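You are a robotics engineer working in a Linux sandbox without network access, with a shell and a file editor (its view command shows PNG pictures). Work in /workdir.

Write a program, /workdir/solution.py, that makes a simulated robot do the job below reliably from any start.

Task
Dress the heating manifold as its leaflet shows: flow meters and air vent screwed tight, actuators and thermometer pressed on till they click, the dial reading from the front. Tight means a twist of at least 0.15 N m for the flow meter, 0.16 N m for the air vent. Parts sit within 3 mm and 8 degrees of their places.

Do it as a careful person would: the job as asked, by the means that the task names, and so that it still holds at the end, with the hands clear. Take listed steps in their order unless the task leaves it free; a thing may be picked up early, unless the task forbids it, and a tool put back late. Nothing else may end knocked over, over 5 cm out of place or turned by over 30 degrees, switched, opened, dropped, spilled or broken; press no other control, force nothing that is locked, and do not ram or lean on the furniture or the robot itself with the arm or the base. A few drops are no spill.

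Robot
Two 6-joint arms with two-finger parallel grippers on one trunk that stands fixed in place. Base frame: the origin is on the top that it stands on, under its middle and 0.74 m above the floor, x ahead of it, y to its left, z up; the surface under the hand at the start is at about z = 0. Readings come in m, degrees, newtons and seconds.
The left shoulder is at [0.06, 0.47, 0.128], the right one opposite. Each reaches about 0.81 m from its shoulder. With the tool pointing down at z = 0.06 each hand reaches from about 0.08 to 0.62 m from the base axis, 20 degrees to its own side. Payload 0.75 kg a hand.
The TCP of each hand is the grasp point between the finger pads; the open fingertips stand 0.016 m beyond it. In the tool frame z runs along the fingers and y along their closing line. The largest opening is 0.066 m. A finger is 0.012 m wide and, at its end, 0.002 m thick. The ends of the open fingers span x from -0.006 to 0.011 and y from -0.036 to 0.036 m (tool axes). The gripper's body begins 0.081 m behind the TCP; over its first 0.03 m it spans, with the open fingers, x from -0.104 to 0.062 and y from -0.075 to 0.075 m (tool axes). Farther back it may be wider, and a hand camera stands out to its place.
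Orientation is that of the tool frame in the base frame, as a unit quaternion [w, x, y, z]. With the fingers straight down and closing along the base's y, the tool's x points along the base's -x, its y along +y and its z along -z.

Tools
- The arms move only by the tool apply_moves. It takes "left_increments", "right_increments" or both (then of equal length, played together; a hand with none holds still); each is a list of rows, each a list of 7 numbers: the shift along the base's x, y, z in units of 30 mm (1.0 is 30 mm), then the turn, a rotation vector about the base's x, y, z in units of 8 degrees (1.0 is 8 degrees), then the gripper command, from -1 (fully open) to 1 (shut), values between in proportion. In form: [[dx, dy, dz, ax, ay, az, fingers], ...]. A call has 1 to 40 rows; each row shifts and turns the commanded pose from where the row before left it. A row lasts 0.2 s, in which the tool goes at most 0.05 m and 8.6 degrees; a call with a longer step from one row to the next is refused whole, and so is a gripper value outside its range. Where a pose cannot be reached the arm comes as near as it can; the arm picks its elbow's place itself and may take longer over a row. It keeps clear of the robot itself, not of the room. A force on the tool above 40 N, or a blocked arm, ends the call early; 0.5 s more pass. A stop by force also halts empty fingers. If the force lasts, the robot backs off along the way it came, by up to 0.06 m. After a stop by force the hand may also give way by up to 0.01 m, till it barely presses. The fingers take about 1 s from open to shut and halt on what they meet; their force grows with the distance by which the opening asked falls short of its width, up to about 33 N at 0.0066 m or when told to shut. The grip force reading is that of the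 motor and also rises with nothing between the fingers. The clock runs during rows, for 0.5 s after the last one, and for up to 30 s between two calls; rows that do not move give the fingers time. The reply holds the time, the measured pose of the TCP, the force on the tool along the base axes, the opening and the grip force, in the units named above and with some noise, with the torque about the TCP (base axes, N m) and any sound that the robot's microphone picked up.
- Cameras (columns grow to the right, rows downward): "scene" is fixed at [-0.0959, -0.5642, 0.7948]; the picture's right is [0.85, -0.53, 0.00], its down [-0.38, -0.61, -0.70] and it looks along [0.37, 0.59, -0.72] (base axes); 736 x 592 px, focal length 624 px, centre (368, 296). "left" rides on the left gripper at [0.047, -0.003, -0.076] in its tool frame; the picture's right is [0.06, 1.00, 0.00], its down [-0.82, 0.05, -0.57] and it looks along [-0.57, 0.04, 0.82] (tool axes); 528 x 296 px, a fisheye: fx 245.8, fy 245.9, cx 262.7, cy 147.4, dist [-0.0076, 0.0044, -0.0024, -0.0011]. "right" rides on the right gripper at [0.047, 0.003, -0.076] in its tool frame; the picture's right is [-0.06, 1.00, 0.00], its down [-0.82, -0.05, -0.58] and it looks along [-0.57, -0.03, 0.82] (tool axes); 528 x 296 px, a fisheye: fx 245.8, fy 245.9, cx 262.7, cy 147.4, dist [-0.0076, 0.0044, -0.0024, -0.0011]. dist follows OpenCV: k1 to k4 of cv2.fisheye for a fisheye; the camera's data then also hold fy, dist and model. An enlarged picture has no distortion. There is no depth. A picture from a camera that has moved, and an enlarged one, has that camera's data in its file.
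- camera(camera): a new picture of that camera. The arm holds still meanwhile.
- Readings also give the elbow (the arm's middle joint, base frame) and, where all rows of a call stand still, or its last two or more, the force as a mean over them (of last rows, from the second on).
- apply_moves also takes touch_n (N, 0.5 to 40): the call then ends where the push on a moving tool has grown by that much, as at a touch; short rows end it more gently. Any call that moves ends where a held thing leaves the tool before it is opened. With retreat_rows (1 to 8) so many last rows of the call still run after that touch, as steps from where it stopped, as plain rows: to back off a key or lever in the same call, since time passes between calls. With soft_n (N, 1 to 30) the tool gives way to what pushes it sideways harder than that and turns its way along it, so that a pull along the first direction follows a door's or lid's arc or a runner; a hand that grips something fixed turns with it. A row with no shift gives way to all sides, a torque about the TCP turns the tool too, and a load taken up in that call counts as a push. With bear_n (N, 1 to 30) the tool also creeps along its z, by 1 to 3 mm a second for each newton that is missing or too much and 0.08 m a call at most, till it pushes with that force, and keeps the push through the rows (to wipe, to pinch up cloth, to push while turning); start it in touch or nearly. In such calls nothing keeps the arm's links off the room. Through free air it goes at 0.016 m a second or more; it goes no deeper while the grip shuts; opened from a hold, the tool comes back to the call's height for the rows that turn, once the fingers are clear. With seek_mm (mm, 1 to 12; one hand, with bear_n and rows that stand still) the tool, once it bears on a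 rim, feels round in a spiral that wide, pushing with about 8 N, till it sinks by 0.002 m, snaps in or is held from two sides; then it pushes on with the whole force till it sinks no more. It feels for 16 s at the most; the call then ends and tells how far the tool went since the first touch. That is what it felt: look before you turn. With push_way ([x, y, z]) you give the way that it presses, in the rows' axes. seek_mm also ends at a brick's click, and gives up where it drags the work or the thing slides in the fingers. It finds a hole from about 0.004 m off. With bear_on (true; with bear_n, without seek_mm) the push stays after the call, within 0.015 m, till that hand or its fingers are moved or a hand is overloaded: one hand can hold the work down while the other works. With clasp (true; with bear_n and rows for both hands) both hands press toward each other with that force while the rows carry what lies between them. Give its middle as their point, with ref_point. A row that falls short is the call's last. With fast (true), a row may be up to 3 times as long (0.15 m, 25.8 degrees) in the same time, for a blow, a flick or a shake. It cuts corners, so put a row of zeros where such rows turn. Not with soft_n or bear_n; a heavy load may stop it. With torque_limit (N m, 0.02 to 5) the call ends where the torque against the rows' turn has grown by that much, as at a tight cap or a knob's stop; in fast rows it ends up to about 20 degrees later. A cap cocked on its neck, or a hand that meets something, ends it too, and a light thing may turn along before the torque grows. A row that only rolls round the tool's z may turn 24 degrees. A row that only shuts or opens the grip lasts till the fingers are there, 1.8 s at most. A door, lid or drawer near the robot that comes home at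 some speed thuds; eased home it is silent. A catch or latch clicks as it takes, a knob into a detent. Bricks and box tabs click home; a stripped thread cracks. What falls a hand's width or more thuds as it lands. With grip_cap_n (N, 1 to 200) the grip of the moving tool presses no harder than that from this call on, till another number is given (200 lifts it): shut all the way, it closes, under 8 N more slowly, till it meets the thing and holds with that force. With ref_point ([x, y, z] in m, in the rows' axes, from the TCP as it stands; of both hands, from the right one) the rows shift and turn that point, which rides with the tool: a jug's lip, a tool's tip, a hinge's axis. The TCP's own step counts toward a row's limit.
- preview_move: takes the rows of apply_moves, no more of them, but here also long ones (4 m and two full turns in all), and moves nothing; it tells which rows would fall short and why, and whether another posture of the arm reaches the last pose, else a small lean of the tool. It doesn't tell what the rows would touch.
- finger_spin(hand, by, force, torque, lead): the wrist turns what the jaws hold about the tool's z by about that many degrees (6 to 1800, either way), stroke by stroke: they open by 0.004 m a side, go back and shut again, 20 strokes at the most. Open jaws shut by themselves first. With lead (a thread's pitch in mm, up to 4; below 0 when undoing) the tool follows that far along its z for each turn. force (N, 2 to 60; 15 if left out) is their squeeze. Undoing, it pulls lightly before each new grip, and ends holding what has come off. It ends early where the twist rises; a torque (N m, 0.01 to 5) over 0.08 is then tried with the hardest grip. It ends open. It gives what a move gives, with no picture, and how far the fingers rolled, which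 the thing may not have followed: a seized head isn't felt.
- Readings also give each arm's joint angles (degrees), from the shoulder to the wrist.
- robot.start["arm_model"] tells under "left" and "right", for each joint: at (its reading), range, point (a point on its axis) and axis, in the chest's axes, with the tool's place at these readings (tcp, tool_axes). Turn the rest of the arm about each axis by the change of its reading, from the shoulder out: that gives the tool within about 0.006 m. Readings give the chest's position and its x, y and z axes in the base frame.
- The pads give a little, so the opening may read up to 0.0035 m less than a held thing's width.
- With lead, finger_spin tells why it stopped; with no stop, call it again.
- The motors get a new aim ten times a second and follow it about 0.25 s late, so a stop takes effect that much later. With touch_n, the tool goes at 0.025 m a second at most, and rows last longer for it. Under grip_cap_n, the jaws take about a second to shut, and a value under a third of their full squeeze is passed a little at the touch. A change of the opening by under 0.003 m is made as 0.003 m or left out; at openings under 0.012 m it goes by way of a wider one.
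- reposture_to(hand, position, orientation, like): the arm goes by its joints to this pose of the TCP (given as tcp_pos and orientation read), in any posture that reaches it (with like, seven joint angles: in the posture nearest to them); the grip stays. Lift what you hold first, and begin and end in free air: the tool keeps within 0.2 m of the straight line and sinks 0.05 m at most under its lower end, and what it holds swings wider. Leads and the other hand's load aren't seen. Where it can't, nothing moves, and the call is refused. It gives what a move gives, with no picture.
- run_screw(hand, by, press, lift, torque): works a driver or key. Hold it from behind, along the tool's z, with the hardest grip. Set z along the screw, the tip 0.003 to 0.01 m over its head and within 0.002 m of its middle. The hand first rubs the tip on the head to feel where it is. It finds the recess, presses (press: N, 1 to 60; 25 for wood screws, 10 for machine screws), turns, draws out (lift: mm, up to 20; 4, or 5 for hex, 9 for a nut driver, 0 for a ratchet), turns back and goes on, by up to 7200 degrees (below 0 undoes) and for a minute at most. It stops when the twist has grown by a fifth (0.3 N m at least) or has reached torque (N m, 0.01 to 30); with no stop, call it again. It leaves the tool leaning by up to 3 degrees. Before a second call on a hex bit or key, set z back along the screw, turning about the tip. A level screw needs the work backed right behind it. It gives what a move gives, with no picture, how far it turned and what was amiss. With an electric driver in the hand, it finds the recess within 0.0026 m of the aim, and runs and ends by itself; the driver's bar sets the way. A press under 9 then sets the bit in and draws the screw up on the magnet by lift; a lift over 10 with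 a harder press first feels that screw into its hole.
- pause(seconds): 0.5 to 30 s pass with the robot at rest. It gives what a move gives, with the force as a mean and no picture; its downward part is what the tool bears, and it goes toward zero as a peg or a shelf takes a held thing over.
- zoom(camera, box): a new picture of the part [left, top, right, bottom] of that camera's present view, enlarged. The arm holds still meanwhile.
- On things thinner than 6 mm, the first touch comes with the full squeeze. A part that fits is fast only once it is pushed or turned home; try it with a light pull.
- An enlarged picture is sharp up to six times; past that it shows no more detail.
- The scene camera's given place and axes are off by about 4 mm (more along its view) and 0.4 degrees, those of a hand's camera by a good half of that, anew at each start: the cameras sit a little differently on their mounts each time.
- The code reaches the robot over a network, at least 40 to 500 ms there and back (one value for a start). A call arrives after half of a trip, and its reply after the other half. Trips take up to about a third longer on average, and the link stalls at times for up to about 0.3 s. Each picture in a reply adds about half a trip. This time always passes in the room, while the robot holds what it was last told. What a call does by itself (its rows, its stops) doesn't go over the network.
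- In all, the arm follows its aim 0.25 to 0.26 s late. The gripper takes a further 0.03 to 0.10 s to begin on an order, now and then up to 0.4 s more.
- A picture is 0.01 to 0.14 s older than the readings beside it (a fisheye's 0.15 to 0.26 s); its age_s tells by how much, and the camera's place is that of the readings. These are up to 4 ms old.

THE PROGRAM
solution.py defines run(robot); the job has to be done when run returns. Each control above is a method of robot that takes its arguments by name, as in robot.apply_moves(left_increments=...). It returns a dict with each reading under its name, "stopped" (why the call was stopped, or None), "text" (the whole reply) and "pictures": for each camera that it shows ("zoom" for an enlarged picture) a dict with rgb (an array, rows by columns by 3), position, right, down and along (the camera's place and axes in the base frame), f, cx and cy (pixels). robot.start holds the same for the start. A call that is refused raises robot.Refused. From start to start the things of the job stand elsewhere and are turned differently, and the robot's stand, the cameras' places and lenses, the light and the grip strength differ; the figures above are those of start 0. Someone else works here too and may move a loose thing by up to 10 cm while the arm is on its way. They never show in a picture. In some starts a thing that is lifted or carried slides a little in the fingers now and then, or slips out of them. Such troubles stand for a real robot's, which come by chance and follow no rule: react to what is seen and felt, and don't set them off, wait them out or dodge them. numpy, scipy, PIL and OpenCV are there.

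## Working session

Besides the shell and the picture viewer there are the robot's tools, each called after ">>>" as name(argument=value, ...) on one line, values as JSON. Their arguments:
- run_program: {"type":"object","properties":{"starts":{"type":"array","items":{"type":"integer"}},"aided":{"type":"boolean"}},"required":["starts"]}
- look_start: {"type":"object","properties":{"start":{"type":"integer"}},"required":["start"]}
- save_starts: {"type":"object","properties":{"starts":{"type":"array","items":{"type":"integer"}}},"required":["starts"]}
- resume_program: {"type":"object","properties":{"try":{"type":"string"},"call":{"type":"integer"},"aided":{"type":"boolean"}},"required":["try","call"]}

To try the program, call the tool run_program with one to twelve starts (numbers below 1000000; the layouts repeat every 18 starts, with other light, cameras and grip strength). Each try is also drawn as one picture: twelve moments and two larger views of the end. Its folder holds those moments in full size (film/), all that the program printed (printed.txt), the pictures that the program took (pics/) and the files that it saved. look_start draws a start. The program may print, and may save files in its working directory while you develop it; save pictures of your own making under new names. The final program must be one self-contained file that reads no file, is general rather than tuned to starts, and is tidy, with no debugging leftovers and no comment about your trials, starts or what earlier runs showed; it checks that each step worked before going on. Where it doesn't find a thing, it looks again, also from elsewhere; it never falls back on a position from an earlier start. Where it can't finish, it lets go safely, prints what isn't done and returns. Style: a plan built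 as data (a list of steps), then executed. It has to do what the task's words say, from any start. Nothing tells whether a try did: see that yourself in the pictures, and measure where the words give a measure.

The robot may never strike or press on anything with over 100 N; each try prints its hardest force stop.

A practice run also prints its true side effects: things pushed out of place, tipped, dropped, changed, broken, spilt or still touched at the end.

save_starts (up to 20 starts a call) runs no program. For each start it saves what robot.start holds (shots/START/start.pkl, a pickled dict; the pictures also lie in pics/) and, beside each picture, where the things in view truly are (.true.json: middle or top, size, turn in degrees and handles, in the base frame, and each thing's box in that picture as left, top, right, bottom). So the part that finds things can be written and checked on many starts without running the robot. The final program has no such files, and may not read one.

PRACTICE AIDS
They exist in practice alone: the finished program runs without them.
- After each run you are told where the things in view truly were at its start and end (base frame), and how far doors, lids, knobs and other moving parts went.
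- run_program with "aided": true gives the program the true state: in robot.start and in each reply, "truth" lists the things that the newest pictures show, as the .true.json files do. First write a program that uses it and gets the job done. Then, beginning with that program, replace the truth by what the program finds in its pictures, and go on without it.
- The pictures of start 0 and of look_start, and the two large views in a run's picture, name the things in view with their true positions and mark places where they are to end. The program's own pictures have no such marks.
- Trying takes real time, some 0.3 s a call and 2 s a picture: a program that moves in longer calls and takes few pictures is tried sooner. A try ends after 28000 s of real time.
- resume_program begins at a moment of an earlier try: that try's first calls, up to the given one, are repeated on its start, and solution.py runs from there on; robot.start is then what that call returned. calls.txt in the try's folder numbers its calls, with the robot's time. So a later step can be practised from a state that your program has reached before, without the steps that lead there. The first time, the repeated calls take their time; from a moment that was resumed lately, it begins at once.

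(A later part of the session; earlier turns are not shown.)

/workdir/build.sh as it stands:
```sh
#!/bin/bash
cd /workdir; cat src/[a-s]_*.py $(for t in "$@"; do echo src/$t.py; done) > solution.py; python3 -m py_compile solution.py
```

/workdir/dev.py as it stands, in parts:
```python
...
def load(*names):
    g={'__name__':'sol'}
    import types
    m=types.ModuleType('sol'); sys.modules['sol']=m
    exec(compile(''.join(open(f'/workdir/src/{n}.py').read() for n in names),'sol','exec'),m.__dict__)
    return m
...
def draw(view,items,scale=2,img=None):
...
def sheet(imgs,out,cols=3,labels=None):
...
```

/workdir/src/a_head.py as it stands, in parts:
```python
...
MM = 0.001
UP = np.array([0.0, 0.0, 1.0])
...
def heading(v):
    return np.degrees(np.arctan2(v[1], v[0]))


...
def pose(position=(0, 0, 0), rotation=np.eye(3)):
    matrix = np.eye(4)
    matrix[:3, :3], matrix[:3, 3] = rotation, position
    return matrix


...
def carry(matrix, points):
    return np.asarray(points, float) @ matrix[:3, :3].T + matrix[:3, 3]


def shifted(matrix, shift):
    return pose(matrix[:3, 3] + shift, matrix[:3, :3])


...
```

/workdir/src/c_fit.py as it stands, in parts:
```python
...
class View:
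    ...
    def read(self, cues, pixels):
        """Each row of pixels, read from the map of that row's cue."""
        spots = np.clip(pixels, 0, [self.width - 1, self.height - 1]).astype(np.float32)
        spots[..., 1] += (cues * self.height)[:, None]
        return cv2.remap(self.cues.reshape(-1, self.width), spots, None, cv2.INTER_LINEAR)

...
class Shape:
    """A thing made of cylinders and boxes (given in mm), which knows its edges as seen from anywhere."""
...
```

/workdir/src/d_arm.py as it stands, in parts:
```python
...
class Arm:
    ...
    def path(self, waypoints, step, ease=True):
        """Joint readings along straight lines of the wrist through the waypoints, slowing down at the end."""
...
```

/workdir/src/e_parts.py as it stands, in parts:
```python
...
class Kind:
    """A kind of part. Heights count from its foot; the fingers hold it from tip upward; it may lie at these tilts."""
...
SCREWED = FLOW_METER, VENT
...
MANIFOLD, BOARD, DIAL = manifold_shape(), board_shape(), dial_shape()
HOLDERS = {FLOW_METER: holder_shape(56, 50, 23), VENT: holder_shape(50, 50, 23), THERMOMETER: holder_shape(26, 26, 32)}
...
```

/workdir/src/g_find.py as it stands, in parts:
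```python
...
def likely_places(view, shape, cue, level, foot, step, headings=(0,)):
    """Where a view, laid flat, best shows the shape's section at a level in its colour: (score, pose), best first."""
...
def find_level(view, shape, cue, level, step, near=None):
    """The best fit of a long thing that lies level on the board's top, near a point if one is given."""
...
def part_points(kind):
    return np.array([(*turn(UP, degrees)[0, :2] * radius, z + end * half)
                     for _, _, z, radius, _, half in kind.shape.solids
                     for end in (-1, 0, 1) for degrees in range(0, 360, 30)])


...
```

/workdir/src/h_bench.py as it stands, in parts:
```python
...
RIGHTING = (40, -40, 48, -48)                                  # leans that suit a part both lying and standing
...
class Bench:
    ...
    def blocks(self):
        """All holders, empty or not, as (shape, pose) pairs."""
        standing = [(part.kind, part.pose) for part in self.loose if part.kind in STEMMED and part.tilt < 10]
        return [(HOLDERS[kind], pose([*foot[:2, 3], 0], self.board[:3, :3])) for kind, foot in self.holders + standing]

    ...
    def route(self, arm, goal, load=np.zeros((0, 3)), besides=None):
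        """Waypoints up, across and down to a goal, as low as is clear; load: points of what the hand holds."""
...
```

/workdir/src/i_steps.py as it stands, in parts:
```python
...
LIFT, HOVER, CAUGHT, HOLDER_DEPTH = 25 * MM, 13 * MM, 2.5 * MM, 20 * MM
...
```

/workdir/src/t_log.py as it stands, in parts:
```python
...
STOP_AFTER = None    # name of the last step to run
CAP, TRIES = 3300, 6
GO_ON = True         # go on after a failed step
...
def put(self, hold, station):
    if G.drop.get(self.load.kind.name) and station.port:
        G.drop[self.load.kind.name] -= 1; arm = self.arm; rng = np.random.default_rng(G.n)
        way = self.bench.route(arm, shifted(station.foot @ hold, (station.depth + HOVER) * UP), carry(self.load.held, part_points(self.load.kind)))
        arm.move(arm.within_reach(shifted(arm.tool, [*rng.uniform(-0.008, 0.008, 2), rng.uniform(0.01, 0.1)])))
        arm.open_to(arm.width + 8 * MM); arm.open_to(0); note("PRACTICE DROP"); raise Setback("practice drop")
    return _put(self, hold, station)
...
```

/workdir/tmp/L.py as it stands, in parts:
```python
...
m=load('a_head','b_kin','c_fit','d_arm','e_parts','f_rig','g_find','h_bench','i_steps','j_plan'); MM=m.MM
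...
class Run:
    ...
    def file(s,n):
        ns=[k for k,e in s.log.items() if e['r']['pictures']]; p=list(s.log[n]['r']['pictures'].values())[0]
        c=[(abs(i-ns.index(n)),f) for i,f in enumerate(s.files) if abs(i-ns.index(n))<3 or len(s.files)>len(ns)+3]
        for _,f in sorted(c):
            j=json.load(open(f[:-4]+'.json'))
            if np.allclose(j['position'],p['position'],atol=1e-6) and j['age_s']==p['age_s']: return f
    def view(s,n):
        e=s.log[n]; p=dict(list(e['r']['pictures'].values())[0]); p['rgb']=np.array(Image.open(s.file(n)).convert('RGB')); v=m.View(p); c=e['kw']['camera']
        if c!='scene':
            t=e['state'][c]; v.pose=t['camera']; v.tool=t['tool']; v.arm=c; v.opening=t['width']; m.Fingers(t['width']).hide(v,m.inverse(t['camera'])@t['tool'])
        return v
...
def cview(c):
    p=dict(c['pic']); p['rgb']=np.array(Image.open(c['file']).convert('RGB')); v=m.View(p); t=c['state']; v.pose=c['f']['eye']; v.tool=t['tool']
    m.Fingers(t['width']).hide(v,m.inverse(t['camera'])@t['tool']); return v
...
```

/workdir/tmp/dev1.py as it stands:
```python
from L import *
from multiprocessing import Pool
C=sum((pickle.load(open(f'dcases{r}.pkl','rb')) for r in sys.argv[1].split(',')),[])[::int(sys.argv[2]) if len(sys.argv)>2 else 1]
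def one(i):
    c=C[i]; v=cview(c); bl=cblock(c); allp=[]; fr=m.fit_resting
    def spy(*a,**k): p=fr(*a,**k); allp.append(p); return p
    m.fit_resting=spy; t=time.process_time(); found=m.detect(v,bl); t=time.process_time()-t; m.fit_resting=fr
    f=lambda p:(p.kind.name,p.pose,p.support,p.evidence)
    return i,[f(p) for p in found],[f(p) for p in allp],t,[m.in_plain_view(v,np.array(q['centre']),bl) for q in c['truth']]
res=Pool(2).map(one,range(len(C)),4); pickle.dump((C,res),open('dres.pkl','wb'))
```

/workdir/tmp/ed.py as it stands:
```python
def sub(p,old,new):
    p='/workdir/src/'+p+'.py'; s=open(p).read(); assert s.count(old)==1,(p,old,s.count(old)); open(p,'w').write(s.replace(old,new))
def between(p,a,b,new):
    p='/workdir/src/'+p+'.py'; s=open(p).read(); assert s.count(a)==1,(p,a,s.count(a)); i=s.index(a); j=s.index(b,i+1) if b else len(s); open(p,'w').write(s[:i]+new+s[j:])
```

```bash
cd /workdir/tmp; export OMP_NUM_THREADS=1; python3 - <<'E'
from ed import *
import re
p='/workdir/src/t_log.py'; s=open(p).read()
s=re.sub(r"DROP = .*\n","DROP = {'flow meter': 2, 'air vent': 2, 'dial thermometer': 1}\n",s,1)
s=re.sub(r"SKIP = .*\n","SKIP = ('screw', 'actuator', 'adapter ring')\n",s,1)
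s=s.replace("CAP, TRIES = 3300, 6","CAP, TRIES = 3000, 6").replace("rng.uniform(0.01, 0.1)","rng.uniform(0.005, 0.05)")
s=s.replace("""        way = self.bench.route(arm, shifted(station.foot @ hold, (station.depth + HOVER) * UP), carry(self.load.held, part_points(self.load.kind)))\n""","")
open(p,'w').write(s)
E
cd ..; ./build.sh; cd tmp; sed -n 1,12p fake.py | cut -c1-200; time python3 fake.py 3 7 2>&1 | tail -8
```

```text
"""Kinematic dry run of the plan with truth in place of pictures."""
from logs import *
from multiprocessing import Pool
import io, contextlib, traceback
m=load('a_head','b_kin','c_fit','d_arm','e_parts','f_rig','g_find','h_bench','i_steps','j_plan')
MM=m.MM
class V: pose=m.pose([0.3,0,0.3])
def things(s):
    T=[]
    for f in glob.glob(f'/workdir/shots/{s}/pics/*.true.json'):
        d=json.load(open(f)); d=d['things'] if isinstance(d,dict) else d
        T+=[t for t in d if not any(u['name']==t['name'] and u['centre']==t['centre'] for u in T)]
3: 19s flo3:r24 (l0 310) flo2:r24 (l0 310) flo1:r16 (l0 310) airt:r40 (l0 310) ada3:l8 ada2:l0 ada1:l32 act3:l48>up act3:l16 act2:l48>up act2:l8 act1:l48>up act1:l0 ther:r16
7: 19s flo1:r16 (l8 130) flo2:r8 (r8 140) flo3:r0 (r0 310) airt:r0 (r0 310) ada3:l16 ada2:l0 ada1:l8 act3:l16 act2:l0 act1:l48>up act1:l0 ther:r0<stdin>:4: DeprecationWarning: 'count' is passed as positional argument
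<stdin>:5: DeprecationWarning: 'count' is passed as positional argument

real	0m19.486s
user	0m37.778s
sys	0m0.132s
```

```bash
cd /workdir; ./build.sh t_log; grep -n "^DROP\|^SKIP\|^CAP" solution.py
```

```text
1886:CAP, TRIES = 3000, 6
1888:DROP = {'flow meter': 2, 'air vent': 2, 'dial thermometer': 1}
1889:SKIP = ('screw', 'actuator', 'adapter ring')
```

>>> run_program(starts=[72,73,74,76,77,79,81,82,84,85,87,89], aided=true)

```text
start 72: the program ran to its end; ended at 1132 s after 430 calls; force stops 0; side effects: none; picture: runs/032_start72/film.png
truly, at the start (base frame, m): heating manifold middle [0.313, 0.009, 0.061], turned -18.0 degrees; adapter ring middle [0.292, 0.401, 0.017], turned -63.0 degrees; adapter ring middle [0.29, 0.229, 0.017], turned -40.0 degrees; adapter ring middle [0.193, 0.355, 0.015], turned -178.0 degrees; actuator middle [0.392, 0.392, 0.03], turned 131.0 degrees; actuator middle [0.387, 0.274, 0.036], turned -91.0 degrees; actuator middle [0.386, 0.199, 0.036], turned -91.0 degrees; flow meter middle [0.391, -0.231, 0.049], turned -91.0 degrees; flow meter middle [0.391, -0.291, 0.049], turned -91.0 degrees; flow meter middle [0.39, -0.351, 0.049], turned -91.0 degrees; air vent middle [0.281, -0.24, 0.046], turned -91.0 degrees; dial thermometer middle [0.28, -0.33, 0.03], turned -91.0 degrees; manifold kit board middle [0.344, -0.005, 0.017], turned -91.0 degrees; manifold leaflet middle [0.623, 0.086, 0.133], turned -90.0 degrees
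truly, at the end (base frame, m): heating manifold middle [0.313, 0.009, 0.061], turned -18.0 degrees; adapter ring middle [0.292, 0.401, 0.017], turned -63.0 degrees; adapter ring middle [0.29, 0.23, 0.017], turned -40.0 degrees; adapter ring middle [0.193, 0.355, 0.015], turned -179.0 degrees; actuator middle [0.388, 0.391, 0.03], turned -167.0 degrees; actuator middle [0.387, 0.274, 0.036], turned -91.0 degrees; actuator middle [0.386, 0.199, 0.036], turned -91.0 degrees; flow meter middle [0.381, 0.039, 0.13], turned 145.0 degrees; flow meter middle [0.267, 0.077, 0.13], turned 176.0 degrees; flow meter middle [0.324, 0.058, 0.13], turned -48.0 degrees; air vent middle [0.441, 0.02, 0.129], turned -76.0 degrees; dial thermometer middle [0.411, -0.07, 0.109], turned -18.0 degrees; wax tin middle [0.23, 0.635, 0.01], turned -90.0 degrees; yellow carton middle [0.265, 0.715, 0.009], turned -84.0 degrees; brown mailer right inner wall middle [0.103, 0.709, 0.002], turned to 0.0 degrees (shut 90.0, open 0.0); brown mailer right lid wing middle [0.276, 0.796, 0.002], turned to 0.0 degrees (shut 90.0, open 0.0)
truly, parts that move: brown mailer right inner wall turns from 90 (shut) to 0 (open) degrees: 0 at the start, 0 to 0 on the way, 0 at the end; brown mailer right lid wing turns from 90 (shut) to 0 (open) degrees: 0 at the start, 0 to 0 on the way, 0 at the end
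set in the flow meter 3: practice drop
set in the flow meter 3: the flow meter isn't where it was
set in the flow meter 3: practice drop
set in the flow meter 1: the flow meter won't stand up
set in the flow meter 1: the flow meter isn't where it was
set in the air vent: practice drop
set in the air vent: practice drop
set in the thermometer: practice drop
The manifold is dressed.
calls 430 sim 1132 s real 2746 s

start 73: the program ran to its end; ended at 1105 s after 352 calls; force stops 0; side effects: none; picture: runs/032_start73/film.png
truly, at the start (base frame, m): heating manifold middle [0.313, -0.027, 0.061], turned -91.0 degrees; adapter ring middle [0.213, 0.326, 0.017], turned -137.0 degrees; adapter ring middle [0.284, 0.333, 0.017], turned -107.0 degrees; adapter ring middle [0.192, 0.259, 0.017], turned 103.0 degrees; actuator middle [0.379, 0.391, 0.03], turned -151.0 degrees; actuator middle [0.378, 0.252, 0.036], turned -91.0 degrees; actuator middle [0.377, 0.177, 0.036], turned -91.0 degrees; flow meter middle [0.38, -0.253, 0.049], turned -91.0 degrees; flow meter middle [0.379, -0.313, 0.049], turned -91.0 degrees; flow meter middle [0.378, -0.373, 0.049], turned -91.0 degrees; air vent middle [0.269, -0.261, 0.046], turned -91.0 degrees; dial thermometer middle [0.268, -0.351, 0.03], turned -91.0 degrees; manifold kit board middle [0.333, -0.027, 0.017], turned -91.0 degrees; manifold leaflet middle [0.651, -0.055, 0.133], turned -89.0 degrees
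truly, at the end (base frame, m): heating manifold middle [0.314, -0.027, 0.061], turned -91.0 degrees; adapter ring middle [0.213, 0.326, 0.017], turned -137.0 degrees; adapter ring middle [0.284, 0.333, 0.017], turned -107.0 degrees; adapter ring middle [0.192, 0.259, 0.017], turned 103.0 degrees; actuator middle [0.379, 0.391, 0.03], turned -151.0 degrees; actuator middle [0.378, 0.252, 0.036], turned -91.0 degrees; actuator middle [0.377, 0.177, 0.036], turned -91.0 degrees; flow meter middle [0.364, -0.022, 0.13], turned 55.0 degrees; flow meter middle [0.363, -0.082, 0.13], turned 107.0 degrees; flow meter middle [0.365, 0.038, 0.13], turned -48.0 degrees; air vent middle [0.362, -0.145, 0.129], turned -6.0 degrees; dial thermometer middle [0.32, -0.352, 0.026], turned -102.0 degrees; manifold kit board middle [0.333, -0.027, 0.017], turned -91.0 degrees; wax tin middle [0.23, 0.635, 0.01], turned -90.0 degrees
truly, parts that move: brown mailer right inner wall turns from 90 (shut) to 0 (open) degrees: 0 at the start, 0 to 0 on the way, 0 at the end; brown mailer right lid wing turns from 90 (shut) to 0 (open) degrees: 0 at the start, 0 to 0 on the way, 0 at the end; brown mailer right wall top turns from 90 (shut) to 0 (open) degrees: 0 at the start, 0 to 0 on the way, 0 at the end
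set in the flow meter 1: practice drop
set in the flow meter 1: practice drop
set in the air vent: practice drop
set in the air vent: practice drop
set in the thermometer: practice drop
set in the thermometer: there is no dial thermometer that a hand can take
calls 352 sim 1105 s real 3007 s

start 74: the program ran to its end; ended at 1022 s after 284 calls; force stops 0; side effects: heat meter2 on the floor; picture: runs/032_start74/film.png
truly, at the start (base frame, m): heating manifold middle [0.316, 0.041, 0.061], turned -11.0 degrees; adapter ring middle [0.257, 0.284, 0.017], turned -87.0 degrees; adapter ring middle [0.185, 0.365, 0.014], turned -168.0 degrees; adapter ring middle [0.24, 0.221, 0.017], turned 94.0 degrees; actuator middle [0.381, 0.381, 0.03], turned -151.0 degrees; actuator middle [0.385, 0.275, 0.036], turned -90.0 degrees; actuator middle [0.385, 0.2, 0.036], turned -90.0 degrees; flow meter middle [0.395, -0.23, 0.049], turned -90.0 degrees; flow meter middle [0.395, -0.29, 0.049], turned -90.0 degrees; flow meter middle [0.395, -0.35, 0.049], turned -90.0 degrees; air vent middle [0.285, -0.24, 0.046], turned -90.0 degrees; dial thermometer middle [0.285, -0.33, 0.03], turned -90.0 degrees; manifold kit board middle [0.345, -0.005, 0.017], turned -90.0 degrees; manifold leaflet middle [0.637, -0.006, 0.133], turned -91.0 degrees
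truly, at the end (base frame, m): heating manifold middle [0.316, 0.041, 0.061], turned -11.0 degrees; adapter ring middle [0.257, 0.284, 0.017], turned -87.0 degrees; adapter ring middle [0.185, 0.365, 0.014], turned -168.0 degrees; adapter ring middle [0.24, 0.221, 0.017], turned 94.0 degrees; actuator middle [0.378, 0.379, 0.03], turned -135.0 degrees; actuator middle [0.385, 0.275, 0.036], turned -90.0 degrees; actuator middle [0.385, 0.2, 0.036], turned -90.0 degrees; flow meter middle [0.32, 0.092, 0.13], turned -71.0 degrees; flow meter middle [0.379, 0.08, 0.13], turned -125.0 degrees; flow meter middle [0.49, -0.942, -0.727], turned -93.0 degrees; air vent middle [0.285, -0.24, 0.046], turned -90.0 degrees; dial thermometer middle [0.285, -0.33, 0.03], turned -90.0 degrees; manifold leaflet middle [0.637, -0.006, 0.133], turned -91.0 degrees; manifold kit board middle [0.345, -0.005, 0.017], turned -90.0 degrees
truly, parts that move: brown mailer right inner wall turns from 90 (shut) to 0 (open) degrees: 0 at the start, 0 to 0 on the way, 0 at the end; brown mailer right lid wing turns from 90 (shut) to 0 (open) degrees: 0 at the start, 0 to 0 on the way, 0 at the end; brown mailer right back ear turns from 90 (shut) to 0 (open) degrees: 0 at the start, 0 to 0 on the way, 0 at the end
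set in the flow meter 3: practice drop
set in the flow meter 3: practice drop
set in the flow meter 1: there is no flow meter that a hand can take
set in the flow meter 1: there is no flow meter that a hand can take
calls 284 sim 1022 s real 3036 s

start 76: the program ran to its end; ended at 1073 s after 331 calls; force stops 0; side effects: none; picture: runs/032_start76/film.png
truly, at the start (base frame, m): heating manifold middle [0.321, -0.01, 0.061], turned -91.0 degrees; adapter ring middle [0.226, 0.363, 0.017], turned 140.0 degrees; adapter ring middle [0.196, 0.068, 0.017], turned -139.0 degrees; adapter ring middle [0.212, 0.241, 0.017], turned 46.0 degrees; actuator middle [0.396, 0.403, 0.03], turned 156.0 degrees; actuator middle [0.38, 0.259, 0.03], turned 180.0 degrees; actuator middle [0.384, 0.194, 0.036], turned -91.0 degrees; flow meter middle [0.387, -0.236, 0.049], turned -91.0 degrees; flow meter middle [0.386, -0.296, 0.049], turned -91.0 degrees; flow meter middle [0.386, -0.356, 0.049], turned -91.0 degrees; air vent middle [0.277, -0.244, 0.046], turned -91.0 degrees; dial thermometer middle [0.276, -0.334, 0.03], turned -91.0 degrees; manifold kit board middle [0.341, -0.01, 0.017], turned -91.0 degrees; manifold leaflet middle [0.643, 0.085, 0.133], turned -92.0 degrees
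truly, at the end (base frame, m): heating manifold middle [0.321, -0.01, 0.061], turned -91.0 degrees; adapter ring middle [0.226, 0.363, 0.017], turned 140.0 degrees; adapter ring middle [0.196, 0.068, 0.017], turned -139.0 degrees; adapter ring middle [0.212, 0.241, 0.017], turned 46.0 degrees; actuator middle [0.392, 0.406, 0.03], turned 146.0 degrees; actuator middle [0.376, 0.259, 0.03], turned 179.0 degrees; actuator middle [0.384, 0.194, 0.036], turned -91.0 degrees; flow meter middle [0.371, -0.006, 0.13], turned -62.0 degrees; flow meter middle [0.37, -0.066, 0.13], turned 109.0 degrees; flow meter middle [0.372, 0.054, 0.13], turned -118.0 degrees; air vent middle [0.369, -0.129, 0.129], turned -168.0 degrees; dial thermometer middle [0.276, -0.29, 0.026], turned 90.0 degrees; wax tin middle [0.23, 0.635, 0.01], turned -90.0 degrees; manifold kit board middle [0.341, -0.01, 0.017], turned -91.0 degrees; yellow carton middle [0.265, 0.715, 0.009], turned -84.0 degrees; brown mailer right inner wall middle [0.103, 0.709, 0.002], turned to 0.0 degrees (shut 90.0, open 0.0)
truly, parts that move: brown mailer right inner wall turns from 90 (shut) to 0 (open) degrees: 0 at the start, 0 to 0 on the way, 0 at the end; brown mailer right lid wing turns from 90 (shut) to 0 (open) degrees: 0 at the start, 0 to 0 on the way, 0 at the end; brown mailer right wall top turns from 90 (shut) to 0 (open) degrees: 0 at the start, 0 to 0 on the way, 0 at the end
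set in the flow meter 1: practice drop
set in the flow meter 1: practice drop
set in the air vent: practice drop
set in the air vent: practice drop
set in the thermometer: practice drop
set in the thermometer: there is no dial thermometer that a hand can take
calls 331 sim 1073 s real 3002 s

start 77: the program ran to its end; ended at 1046 s after 281 calls; force stops 0; side effects: heat meter1 on the floor; picture: runs/032_start77/film.png
truly, at the start (base frame, m): heating manifold middle [0.322, -0.111, 0.061], turned -90.0 degrees; adapter ring middle [0.293, 0.303, 0.017], turned -169.0 degrees; adapter ring middle [0.232, 0.307, 0.017], turned 95.0 degrees; adapter ring middle [0.197, 0.09, 0.017], turned -43.0 degrees; actuator middle [0.37, 0.242, 0.03], turned 85.0 degrees; actuator middle [0.385, 0.168, 0.036], turned -90.0 degrees; actuator middle [0.384, 0.093, 0.036], turned -90.0 degrees; flow meter middle [0.391, -0.337, 0.049], turned -90.0 degrees; flow meter middle [0.39, -0.397, 0.049], turned -90.0 degrees; flow meter middle [0.39, -0.457, 0.049], turned -90.0 degrees; air vent middle [0.28, -0.346, 0.046], turned -90.0 degrees; dial thermometer middle [0.28, -0.436, 0.03], turned -90.0 degrees; manifold kit board middle [0.342, -0.111, 0.017], turned -90.0 degrees; wax tin middle [0.23, 0.535, 0.01], turned -90.0 degrees; yellow carton middle [0.265, 0.615, 0.009], turned -84.0 degrees; brown mailer right lid wing middle [0.276, 0.696, 0.002], turned to 0.0 degrees (shut 90.0, open 0.0)
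truly, at the end (base frame, m): heating manifold middle [0.323, -0.111, 0.061], turned -91.0 degrees; adapter ring middle [0.293, 0.303, 0.017], turned -169.0 degrees; adapter ring middle [0.232, 0.307, 0.017], turned 95.0 degrees; adapter ring middle [0.197, 0.09, 0.017], turned -43.0 degrees; actuator middle [0.366, 0.243, 0.03], turned 170.0 degrees; actuator middle [0.385, 0.168, 0.036], turned -90.0 degrees; actuator middle [0.384, 0.093, 0.036], turned -90.0 degrees; flow meter middle [0.373, -0.106, 0.13], turned 76.0 degrees; flow meter middle [0.373, -0.047, 0.13], turned 30.0 degrees; air vent middle [0.28, -0.346, 0.046], turned -90.0 degrees; dial thermometer middle [0.28, -0.436, 0.03], turned -90.0 degrees; wax tin middle [0.23, 0.535, 0.01], turned -90.0 degrees; yellow carton middle [0.265, 0.615, 0.009], turned -84.0 degrees; manifold kit board middle [0.343, -0.111, 0.017], turned -90.0 degrees; brown mailer right lid wing middle [0.276, 0.696, 0.002], turned to 0.0 degrees (shut 90.0, open 0.0); brown mailer right back ear middle [0.189, 0.685, 0.002], turned to 0.0 degrees (shut 90.0, open 0.0)
truly, parts that move: brown mailer right lid wing turns from 90 (shut) to 0 (open) degrees: 0 at the start, 0 to 0 on the way, 0 at the end; brown mailer right back ear turns from 90 (shut) to 0 (open) degrees: 0 at the start, 0 to 0 on the way, 0 at the end; brown mailer right inner wall turns from 90 (shut) to 0 (open) degrees: 0 at the start, 0 to 0 on the way, 0 at the end
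set in the flow meter 1: practice drop
set in the flow meter 1: practice drop
set in the flow meter 3: there is no flow meter that a hand can take
set in the flow meter 3: there is no flow meter that a hand can take
calls 281 sim 1045 s real 3005 s

start 79: the program ran to its end; ended at 1010 s after 301 calls; force stops 0; side effects: none; picture: runs/032_start79/film.png
truly, at the start (base frame, m): heating manifold middle [0.335, -0.02, 0.061], turned -103.0 degrees; adapter ring middle [0.07, 0.253, 0.008], turned 125.0 degrees; adapter ring middle [0.24, 0.262, 0.017], turned -167.0 degrees; adapter ring middle [0.232, 0.423, 0.014], turned -163.0 degrees; actuator middle [0.373, 0.388, 0.03], turned 164.0 degrees; actuator middle [0.385, 0.275, 0.036], turned -90.0 degrees; actuator middle [0.385, 0.2, 0.036], turned -90.0 degrees; flow meter middle [0.395, -0.23, 0.049], turned -90.0 degrees; flow meter middle [0.395, -0.29, 0.049], turned -90.0 degrees; flow meter middle [0.395, -0.35, 0.049], turned -90.0 degrees; air vent middle [0.285, -0.24, 0.046], turned -90.0 degrees; dial thermometer middle [0.304, -0.334, 0.03], turned -152.0 degrees; manifold kit board middle [0.345, -0.005, 0.017], turned -90.0 degrees; manifold leaflet middle [0.628, -0.108, 0.133], turned -90.0 degrees
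truly, at the end (base frame, m): heating manifold middle [0.335, -0.02, 0.061], turned -104.0 degrees; adapter ring middle [0.07, 0.253, 0.008], turned 125.0 degrees; adapter ring middle [0.24, 0.262, 0.017], turned -167.0 degrees; adapter ring middle [0.232, 0.423, 0.014], turned -163.0 degrees; actuator middle [0.369, 0.389, 0.03], turned 171.0 degrees; actuator middle [0.385, 0.275, 0.036], turned -90.0 degrees; actuator middle [0.385, 0.2, 0.036], turned -90.0 degrees; flow meter middle [0.399, 0.031, 0.13], turned -35.0 degrees; flow meter middle [0.371, -0.085, 0.13], turned -132.0 degrees; flow meter middle [0.385, -0.027, 0.13], turned -57.0 degrees; air vent middle [0.358, -0.199, 0.035], turned -29.0 degrees; dial thermometer middle [0.304, -0.334, 0.03], turned -152.0 degrees; wax tin middle [0.23, 0.635, 0.01], turned -90.0 degrees; yellow carton middle [0.265, 0.715, 0.009], turned -84.0 degrees; brown mailer right inner wall middle [0.103, 0.709, 0.002], turned to 0.0 degrees (shut 90.0, open 0.0); brown mailer right wall top middle [0.103, 0.742, 0.002], turned to 0.0 degrees (shut 90.0, open 0.0)
truly, parts that move: brown mailer right inner wall turns from 90 (shut) to 0 (open) degrees: 0 at the start, 0 to 0 on the way, 0 at the end; brown mailer right lid wing turns from 90 (shut) to 0 (open) degrees: 0 at the start, 0 to 0 on the way, 0 at the end; brown mailer right wall top turns from 90 (shut) to 0 (open) degrees: 0 at the start, 0 to 0 on the way, 0 at the end
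set in the flow meter 1: practice drop
set in the flow meter 1: practice drop
set in the flow meter 1: the flow meter isn't where it was
set in the air vent: practice drop
set in the air vent: there is no air vent that a hand can take
calls 301 sim 1010 s real 3001 s

start 81: the program ran to its end; ended at 1037 s after 260 calls; force stops 0; side effects: none; picture: runs/032_start81/film.png
truly, at the start (base frame, m): heating manifold middle [0.31, -0.045, 0.061], turned -171.0 degrees; adapter ring middle [0.253, 0.398, 0.014], turned -23.0 degrees; adapter ring middle [0.229, 0.323, 0.017], turned 8.0 degrees; adapter ring middle [0.255, 0.259, 0.017], turned 45.0 degrees; actuator middle [0.366, 0.324, 0.03], turned 15.0 degrees; actuator middle [0.376, 0.25, 0.036], turned -90.0 degrees; actuator middle [0.376, 0.175, 0.036], turned -90.0 degrees; flow meter middle [0.383, -0.255, 0.049], turned -90.0 degrees; flow meter middle [0.383, -0.315, 0.049], turned -90.0 degrees; flow meter middle [0.382, -0.375, 0.049], turned -90.0 degrees; air vent middle [0.273, -0.264, 0.046], turned -90.0 degrees; dial thermometer middle [0.273, -0.354, 0.03], turned -90.0 degrees; manifold kit board middle [0.334, -0.03, 0.017], turned -90.0 degrees; manifold leaflet middle [0.645, -0.079, 0.133], turned -87.0 degrees
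truly, at the end (base frame, m): heating manifold middle [0.31, -0.045, 0.061], turned -171.0 degrees; adapter ring middle [0.253, 0.398, 0.014], turned -23.0 degrees; adapter ring middle [0.229, 0.323, 0.017], turned 8.0 degrees; adapter ring middle [0.255, 0.259, 0.017], turned 45.0 degrees; actuator middle [0.367, 0.32, 0.03], turned -75.0 degrees; actuator middle [0.376, 0.25, 0.036], turned -90.0 degrees; actuator middle [0.376, 0.175, 0.036], turned -90.0 degrees; flow meter middle [0.337, -0.259, 0.022], turned 24.0 degrees; flow meter middle [0.309, -0.289, 0.022], turned -24.0 degrees; flow meter middle [0.382, -0.086, 0.13], turned 173.0 degrees; air vent middle [0.273, -0.264, 0.046], turned -90.0 degrees; dial thermometer middle [0.273, -0.354, 0.03], turned -90.0 degrees; wax tin middle [0.23, 0.635, 0.01], turned -90.0 degrees; yellow carton middle [0.265, 0.715, 0.009], turned -84.0 degrees; brown mailer right lid wing middle [0.276, 0.796, 0.002], turned to 0.0 degrees (shut 90.0, open 0.0)
truly, parts that move: brown mailer right lid wing turns from 90 (shut) to 0 (open) degrees: 0 at the start, 0 to 0 on the way, 0 at the end; brown mailer right inner wall turns from 90 (shut) to 0 (open) degrees: 0 at the start, 0 to 0 on the way, 0 at the end; brown mailer right back ear turns from 90 (shut) to 0 (open) degrees: 0 at the start, 0 to 0 on the way, 0 at the end; brown mailer right wall top turns from 90 (shut) to 0 (open) degrees: 0 at the start, 0 to 0 on the way, 0 at the end
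set in the flow meter 1: practice drop
set in the flow meter 1: practice drop
set in the flow meter 2: there is no flow meter that a hand can take
set in the flow meter 2: there is no flow meter that a hand can take
calls 260 sim 1037 s real 3002 s

start 82: the program ran to its end; ended at 1110 s after 331 calls; force stops 0; side effects: none; picture: runs/032_start82/film.png
truly, at the start (base frame, m): heating manifold middle [0.326, -0.118, 0.061], turned -90.0 degrees; adapter ring middle [0.202, 0.027, 0.017], turned 9.0 degrees; adapter ring middle [0.2, 0.254, 0.017], turned 159.0 degrees; adapter ring middle [0.298, 0.234, 0.017], turned 46.0 degrees; actuator middle [0.404, 0.265, 0.03], turned -76.0 degrees; actuator middle [0.404, 0.146, 0.03], turned -3.0 degrees; actuator middle [0.387, 0.087, 0.036], turned -90.0 degrees; flow meter middle [0.395, -0.343, 0.049], turned -90.0 degrees; flow meter middle [0.395, -0.403, 0.049], turned -90.0 degrees; flow meter middle [0.395, -0.463, 0.049], turned -90.0 degrees; air vent middle [0.285, -0.353, 0.046], turned -90.0 degrees; dial thermometer middle [0.285, -0.443, 0.03], turned -90.0 degrees; manifold kit board middle [0.346, -0.118, 0.017], turned -90.0 degrees; manifold leaflet middle [0.636, -0.132, 0.133], turned -96.0 degrees
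truly, at the end (base frame, m): heating manifold middle [0.326, -0.118, 0.061], turned -90.0 degrees; adapter ring middle [0.202, 0.027, 0.017], turned 9.0 degrees; adapter ring middle [0.2, 0.254, 0.017], turned 159.0 degrees; adapter ring middle [0.298, 0.234, 0.017], turned 46.0 degrees; actuator middle [0.4, 0.263, 0.03], turned -157.0 degrees; actuator middle [0.404, 0.142, 0.03], turned -89.0 degrees; actuator middle [0.387, 0.087, 0.036], turned -90.0 degrees; flow meter middle [0.376, -0.053, 0.13], turned -120.0 degrees; flow meter middle [0.376, -0.173, 0.13], turned 123.0 degrees; flow meter middle [0.376, -0.113, 0.13], turned -45.0 degrees; air vent middle [0.376, -0.236, 0.129], turned -122.0 degrees; dial thermometer middle [0.285, -0.402, 0.032], turned 100.0 degrees; manifold kit board middle [0.346, -0.118, 0.017], turned -90.0 degrees
truly, parts that move: brown mailer right lid wing turns from 90 (shut) to 0 (open) degrees: 0 at the start, 0 to 0 on the way, 0 at the end; brown mailer right inner wall turns from 90 (shut) to 0 (open) degrees: 0 at the start, 0 to 0 on the way, 0 at the end; brown mailer right back ear turns from 90 (shut) to 0 (open) degrees: 0 at the start, 0 to 0 on the way, 0 at the end; brown mailer right wall top turns from 90 (shut) to 0 (open) degrees: 0 at the start, 0 to 0 on the way, 0 at the end
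set in the flow meter 1: practice drop
set in the flow meter 1: practice drop
set in the air vent: practice drop
set in the air vent: practice drop
set in the thermometer: practice drop
set in the thermometer: there is no dial thermometer that a hand can take
calls 331 sim 1110 s real 3025 s

start 84: the program ran to its end; ended at 1010 s after 274 calls; force stops 0; side effects: none; picture: runs/032_start84/film.png
truly, at the start (base frame, m): heating manifold middle [0.325, -0.005, 0.061], turned -90.0 degrees; adapter ring middle [0.146, 0.065, 0.008], turned 144.0 degrees; adapter ring middle [0.216, 0.421, 0.015], turned 7.0 degrees; adapter ring middle [0.182, 0.256, 0.013], turned 152.0 degrees; actuator middle [0.386, 0.374, 0.03], turned -134.0 degrees; actuator middle [0.385, 0.275, 0.036], turned -90.0 degrees; actuator middle [0.385, 0.2, 0.036], turned -90.0 degrees; flow meter middle [0.395, -0.23, 0.049], turned -90.0 degrees; flow meter middle [0.395, -0.29, 0.049], turned -90.0 degrees; flow meter middle [0.395, -0.35, 0.049], turned -90.0 degrees; air vent middle [0.285, -0.24, 0.046], turned -90.0 degrees; dial thermometer middle [0.285, -0.33, 0.03], turned -90.0 degrees; manifold kit board middle [0.345, -0.005, 0.017], turned -90.0 degrees; manifold leaflet middle [0.642, 0.059, 0.133], turned -97.0 degrees
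truly, at the end (base frame, m): heating manifold middle [0.325, -0.005, 0.061], turned -90.0 degrees; adapter ring middle [0.146, 0.065, 0.008], turned 144.0 degrees; adapter ring middle [0.216, 0.421, 0.015], turned 7.0 degrees; adapter ring middle [0.182, 0.256, 0.013], turned 152.0 degrees; actuator middle [0.383, 0.372, 0.03], turned -153.0 degrees; actuator middle [0.385, 0.275, 0.036], turned -90.0 degrees; actuator middle [0.385, 0.2, 0.036], turned -90.0 degrees; flow meter middle [0.375, 0.0, 0.13], turned -96.0 degrees; flow meter middle [0.325, -0.262, 0.022], turned -5.0 degrees; flow meter middle [0.375, 0.06, 0.13], turned 154.0 degrees; air vent middle [0.285, -0.24, 0.046], turned -90.0 degrees; dial thermometer middle [0.285, -0.33, 0.03], turned -90.0 degrees; wax tin middle [0.23, 0.635, 0.01], turned -90.0 degrees; yellow carton middle [0.265, 0.715, 0.009], turned -84.0 degrees; brown mailer right inner wall middle [0.103, 0.709, 0.002], turned to 0.0 degrees (shut 90.0, open 0.0); brown mailer right lid wing middle [0.276, 0.796, 0.002], turned to 0.0 degrees (shut 90.0, open 0.0)
truly, parts that move: brown mailer right inner wall turns from 90 (shut) to 0 (open) degrees: 0 at the start, 0 to 0 on the way, 0 at the end; brown mailer right lid wing turns from 90 (shut) to 0 (open) degrees: 0 at the start, 0 to 0 on the way, 0 at the end; brown mailer right wall top turns from 90 (shut) to 0 (open) degrees: 0 at the start, 0 to 0 on the way, 0 at the end
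set in the flow meter 1: practice drop
set in the flow meter 1: practice drop
set in the flow meter 3: there is no flow meter that a hand can take
set in the flow meter 3: there is no flow meter that a hand can take
calls 274 sim 1010 s real 3000 s

start 85: the program ran to its end; ended at 180 s after 48 calls; force stops 0; side effects: none; picture: runs/032_start85/film.png
truly, at the start (base frame, m): heating manifold middle [0.331, -0.023, 0.061], turned -178.0 degrees; adapter ring middle [0.113, 0.194, 0.008], turned 178.0 degrees; adapter ring middle [0.191, 0.13, 0.015], turned 108.0 degrees; adapter ring middle [0.253, 0.292, 0.017], turned 147.0 degrees; actuator middle [0.376, 0.363, 0.03], turned 97.0 degrees; actuator middle [0.376, 0.295, 0.03], turned -99.0 degrees; actuator middle [0.395, 0.189, 0.03], turned -95.0 degrees; flow meter middle [0.395, -0.23, 0.049], turned -90.0 degrees; flow meter middle [0.395, -0.29, 0.049], turned -90.0 degrees; flow meter middle [0.395, -0.35, 0.049], turned -90.0 degrees; air vent middle [0.285, -0.24, 0.046], turned -90.0 degrees; dial thermometer middle [0.285, -0.33, 0.03], turned -90.0 degrees; manifold kit board middle [0.345, -0.005, 0.017], turned -90.0 degrees; manifold leaflet middle [0.651, 0.026, 0.133], turned -93.0 degrees
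truly, at the end (base frame, m): heating manifold middle [0.331, -0.023, 0.061], turned -178.0 degrees; adapter ring middle [0.113, 0.194, 0.008], turned 178.0 degrees; adapter ring middle [0.191, 0.13, 0.015], turned 108.0 degrees; adapter ring middle [0.253, 0.292, 0.017], turned 147.0 degrees; actuator middle [0.376, 0.363, 0.03], turned 97.0 degrees; actuator middle [0.376, 0.295, 0.03], turned -99.0 degrees; actuator middle [0.395, 0.189, 0.03], turned -95.0 degrees; flow meter middle [0.395, -0.23, 0.049], turned -90.0 degrees; flow meter middle [0.395, -0.29, 0.049], turned -90.0 degrees; flow meter middle [0.395, -0.35, 0.049], turned -90.0 degrees; air vent middle [0.285, -0.24, 0.046], turned -90.0 degrees; dial thermometer middle [0.285, -0.33, 0.03], turned -90.0 degrees; wax tin middle [0.23, 0.635, 0.01], turned -90.0 degrees; yellow carton middle [0.265, 0.715, 0.009], turned -84.0 degrees; brown mailer right inner wall middle [0.103, 0.709, 0.002], turned to 0.0 degrees (shut 90.0, open 0.0); brown mailer right lid wing middle [0.276, 0.796, 0.002], turned to 0.0 degrees (shut 90.0, open 0.0)
truly, parts that move: brown mailer right inner wall turns from 90 (shut) to 0 (open) degrees: 0 at the start, 0 to 0 on the way, 0 at the end; brown mailer right lid wing turns from 90 (shut) to 0 (open) degrees: 0 at the start, 0 to 0 on the way, 0 at the end
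find the manifold: the board under the manifold doesn't show
find the manifold: the board under the manifold doesn't show
find the manifold: the board under the manifold doesn't show
find the manifold: the board under the manifold doesn't show
find the manifold: the board under the manifold doesn't show
find the manifold: the board under the manifold doesn't show
Not done: find the manifold; calibrate the left arm; calibrate the right arm; find the parts; set in the flow meter 1; screw tight the flow meter 1; set in the flow meter 2; screw tight the flow meter 2; set in the flow meter 3; screw tight the flow meter 3; set in the air vent; screw tight the air vent; set in the adapter ring 1; set in the adapter ring 2; set in the adapter ring 3; set in the actuator 1; press home the actuator 1; set in the actuator 2; press home the actuator 2; set in the actuator 3; press home the actuator 3; set in the thermometer; press home the thermometer
calls 48 sim 180 s real 589 s

start 87: the program ran to its end; ended at 988 s after 259 calls; force stops 0; side effects: none; picture: runs/032_start87/film.png
truly, at the start (base frame, m): heating manifold middle [0.311, -0.016, 0.061], turned -91.0 degrees; adapter ring middle [0.172, 0.353, 0.012], turned 23.0 degrees; adapter ring middle [0.291, 0.309, 0.017], turned -62.0 degrees; adapter ring middle [0.174, 0.204, 0.013], turned -31.0 degrees; actuator middle [0.398, 0.363, 0.03], turned 123.0 degrees; actuator middle [0.376, 0.263, 0.036], turned -91.0 degrees; actuator middle [0.375, 0.188, 0.036], turned -91.0 degrees; flow meter middle [0.376, -0.242, 0.049], turned -91.0 degrees; flow meter middle [0.375, -0.302, 0.049], turned -91.0 degrees; flow meter middle [0.374, -0.362, 0.049], turned -91.0 degrees; air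 vent middle [0.266, -0.25, 0.046], turned -91.0 degrees; dial thermometer middle [0.245, -0.351, 0.03], turned -139.0 degrees; manifold kit board middle [0.331, -0.016, 0.017], turned -91.0 degrees; manifold leaflet middle [0.621, 0.088, 0.133], turned -85.0 degrees
truly, at the end (base frame, m): heating manifold middle [0.311, -0.016, 0.061], turned -91.0 degrees; adapter ring middle [0.172, 0.353, 0.012], turned 23.0 degrees; adapter ring middle [0.291, 0.309, 0.017], turned -62.0 degrees; adapter ring middle [0.174, 0.204, 0.013], turned -31.0 degrees; actuator middle [0.395, 0.365, 0.03], turned 145.0 degrees; actuator middle [0.376, 0.263, 0.036], turned -91.0 degrees; actuator middle [0.375, 0.188, 0.036], turned -91.0 degrees; flow meter middle [0.304, -0.262, 0.022], turned 171.0 degrees; flow meter middle [0.757, -0.404, 0.013], turned -16.0 degrees; flow meter middle [0.362, 0.048, 0.13], turned -3.0 degrees; air vent middle [0.266, -0.25, 0.046], turned -91.0 degrees; dial thermometer middle [0.245, -0.351, 0.03], turned -140.0 degrees; wax tin middle [0.23, 0.635, 0.01], turned -90.0 degrees; yellow carton middle [0.265, 0.715, 0.009], turned -84.0 degrees; brown mailer right lid wing middle [0.276, 0.796, 0.002], turned to 0.0 degrees (shut 90.0, open 0.0)
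truly, parts that move: brown mailer right lid wing turns from 90 (shut) to 0 (open) degrees: 0 at the start, 0 to 0 on the way, 0 at the end; brown mailer right inner wall turns from 90 (shut) to 0 (open) degrees: 0 at the start, 0 to 0 on the way, 0 at the end; brown mailer right back ear turns from 90 (shut) to 0 (open) degrees: 0 at the start, 0 to 0 on the way, 0 at the end
set in the flow meter 1: practice drop
set in the flow meter 1: practice drop
set in the flow meter 2: there is no flow meter that a hand can take
set in the flow meter 2: there is no flow meter that a hand can take
calls 259 sim 988 s real 3031 s

start 89: the program ran to its end; ended at 1068 s after 349 calls; force stops 0; side effects: none; picture: runs/032_start89/film.png
truly, at the start (base frame, m): heating manifold middle [0.325, -0.005, 0.061], turned -90.0 degrees; adapter ring middle [0.066, 0.311, 0.008], turned -78.0 degrees; adapter ring middle [0.239, 0.411, 0.017], turned 97.0 degrees; adapter ring middle [0.191, 0.113, 0.015], turned -27.0 degrees; actuator middle [0.393, 0.404, 0.03], turned -172.0 degrees; actuator middle [0.395, 0.306, 0.03], turned -82.0 degrees; actuator middle [0.375, 0.213, 0.03], turned 140.0 degrees; flow meter middle [0.395, -0.23, 0.049], turned -90.0 degrees; flow meter middle [0.395, -0.29, 0.049], turned -90.0 degrees; flow meter middle [0.395, -0.35, 0.049], turned -90.0 degrees; air vent middle [0.285, -0.24, 0.046], turned -90.0 degrees; dial thermometer middle [0.266, -0.321, 0.03], turned -132.0 degrees; manifold kit board middle [0.345, -0.005, 0.017], turned -90.0 degrees; manifold leaflet middle [0.639, 0.077, 0.133], turned -91.0 degrees
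truly, at the end (base frame, m): heating manifold middle [0.325, -0.005, 0.061], turned -90.0 degrees; adapter ring middle [0.066, 0.311, 0.008], turned -78.0 degrees; adapter ring middle [0.239, 0.411, 0.017], turned 97.0 degrees; adapter ring middle [0.191, 0.113, 0.015], turned -27.0 degrees; actuator middle [0.389, 0.404, 0.03], turned 177.0 degrees; actuator middle [0.395, 0.305, 0.03], turned -82.0 degrees; actuator middle [0.374, 0.214, 0.03], turned 143.0 degrees; flow meter middle [0.375, 0.0, 0.13], turned -81.0 degrees; flow meter middle [0.375, -0.06, 0.13], turned 34.0 degrees; flow meter middle [0.375, 0.06, 0.13], turned -60.0 degrees; air vent middle [0.375, -0.123, 0.129], turned -130.0 degrees; dial thermometer middle [0.244, -0.368, 0.026], turned 77.0 degrees; wax tin middle [0.23, 0.635, 0.01], turned -90.0 degrees; yellow carton middle [0.265, 0.715, 0.009], turned -84.0 degrees; manifold kit board middle [0.345, -0.005, 0.017], turned -90.0 degrees; brown mailer right inner wall middle [0.103, 0.709, 0.002], turned to 0.0 degrees (shut 90.0, open 0.0)
truly, parts that move: brown mailer right inner wall turns from 90 (shut) to 0 (open) degrees: 0 at the start, 0 to 0 on the way, 0 at the end; brown mailer right lid wing turns from 90 (shut) to 0 (open) degrees: 0 at the start, 0 to 0 on the way, 0 at the end; brown mailer right wall top turns from 90 (shut) to 0 (open) degrees: 0 at the start, 0 to 0 on the way, 0 at the end
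set in the flow meter 1: practice drop
set in the flow meter 1: practice drop
set in the air vent: practice drop
set in the air vent: practice drop
set in the thermometer: practice drop
set in the thermometer: there is no dial thermometer that a hand can take
calls 349 sim 1068 s real 3018 s
```

```bash
cd /workdir/tmp; export OMP_NUM_THREADS=1
cat > b1.py <<'E'
from L import *
R=Run('032_start85'); n=[k for k,e in R.log.items() if e['kw'].get('camera')=='scene'][0]; v=R.view(n); M=R.log[n+2]['manifold']
for s,p in m.likely_places(v,m.BOARD,m.RED,-4*MM,m.BOARD_TOP,6*MM,range(0,360,4))[:6]: print(round(s,3),p[:3,3]*1000,round(m.heading(p[:3,0])))
f=m.find_level(v,m.BOARD,m.RED,-4*MM,6*MM,M[:3,3]); print(f.support,f.count,(v.pose@f.placed)[:3,3]*1000)
c=np.clip(128+150*(v.cues[m.RED]-np.median(v.cues[m.RED])),0,255).astype(np.uint8)
sheet([draw(v,[(m.BOARD,f.placed)],1),np.dstack([c]*3)],'o.png',2)
E
python3 b1.py
```

```text
0.135 [336. -12.   9.] 88
0.117 [ 618. -168.    9.] 0
0.094 [618.   0.   9.] 180
0.092 [ 528. -690.    9.] 0
0.092 [ 456. -690.    9.] 0
0.087 [618. 258.   9.] 0
0.17040358744394618 223 [  56.7 -183.1   19.4]
```

View /workdir/tmp/o.png

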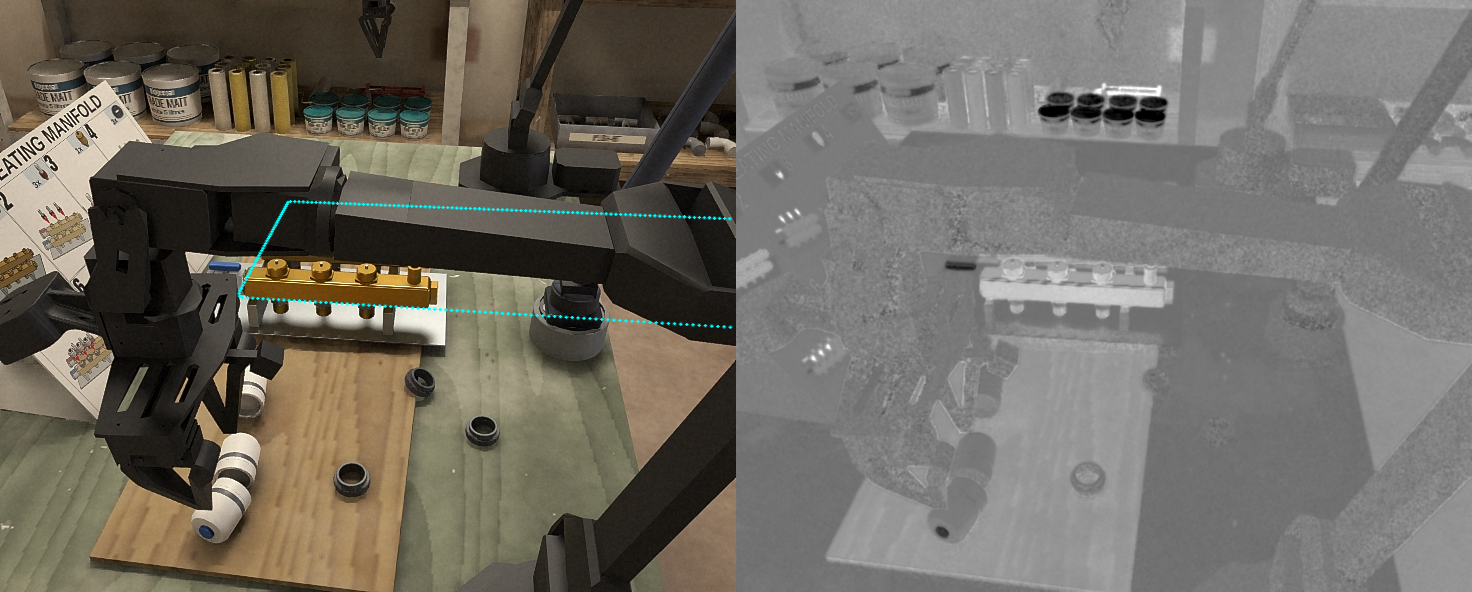

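```bash
cd /workdir/tmp; export OMP_NUM_THREADS=1; cat > b2.py <<'E'
from L import *
import collections
C=[]
for d in sorted(glob.glob('/workdir/runs/0[23][1279]_start*')):
    d=os.path.basename(d)
    if not os.path.exists('/workdir/runs/'+d+'/trace.txt') or d[:3] not in('027','029','031','032'): continue
    R=Run(d); L=open(R.dir+'/trace.txt').read().split('\n'); s=[i for i,l in enumerate(L) if '===== find the parts' in l]
    if not s: continue
    a=int(L[s[0]].split()[0]); b=int(next(l for l in L[s[0]+1:] if '=====' in l).split()[0]); T=[t for e in R.log.values() if e['n']<=b for t in e['r'].get('truth',[]) if 'kit board' in t['name']]
    k=collections.Counter()
    for n in range(1,b+1):
        e=R.log[n]
        if e['r']['pictures'] and e['kw']['camera']!='scene':
            c=e['kw']['camera']; t=e['state'][c]; k[c,n>a]+=1
            C.append(dict(d=d,n=n,key=f"{c} {'sur' if n>a else 'cal'}{k[c,n>a]}",M=R.log[b]['manifold'],f=dict(eye=t['camera']),truth=T[0],file=R.file(n),pic=list(e['r']['pictures'].values())[0],state=t))
pickle.dump(C,open('bcases.pkl','wb')); print(collections.Counter(c['key'] for c in C))
o=np.array([np.r_[np.array(c['truth']['centre'][:2])-c['M'][:2,3],c['truth']['yaw']] for c in C]); print(o.min(0)*[1000,1000,1],o.max(0)*[1000,1000,1])
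S=[c for c in C if c['d']=='032_start72']; sheet([cv2.resize(cview(c).rgb,(260,260)) for c in S],'o.png',5,[c['key'] for c in S])
E
python3 b2.py
```

```text
Counter({'left cal1': 47, 'left cal2': 47, 'left cal3': 47, 'left cal4': 47, 'right cal1': 47, 'right cal2': 47, 'right cal3': 47, 'right cal4': 47, 'right sur1': 47, 'right sur2': 47, 'right sur3': 47, 'left sur1': 47, 'left sur2': 47, 'left sur3': 27, 'right sur4': 12, 'left cal5': 11, 'right sur5': 8, 'right sur6': 7, 'right sur7': 4, 'right sur8': 1, 'right sur9': 1, 'left sur4': 1, 'left sur5': 1, 'left sur6': 1, 'left sur7': 1, 'left sur8': 1, 'left sur9': 1})
[  8.7 -48.  -92. ] [ 35.   57.7 -90. ]
```

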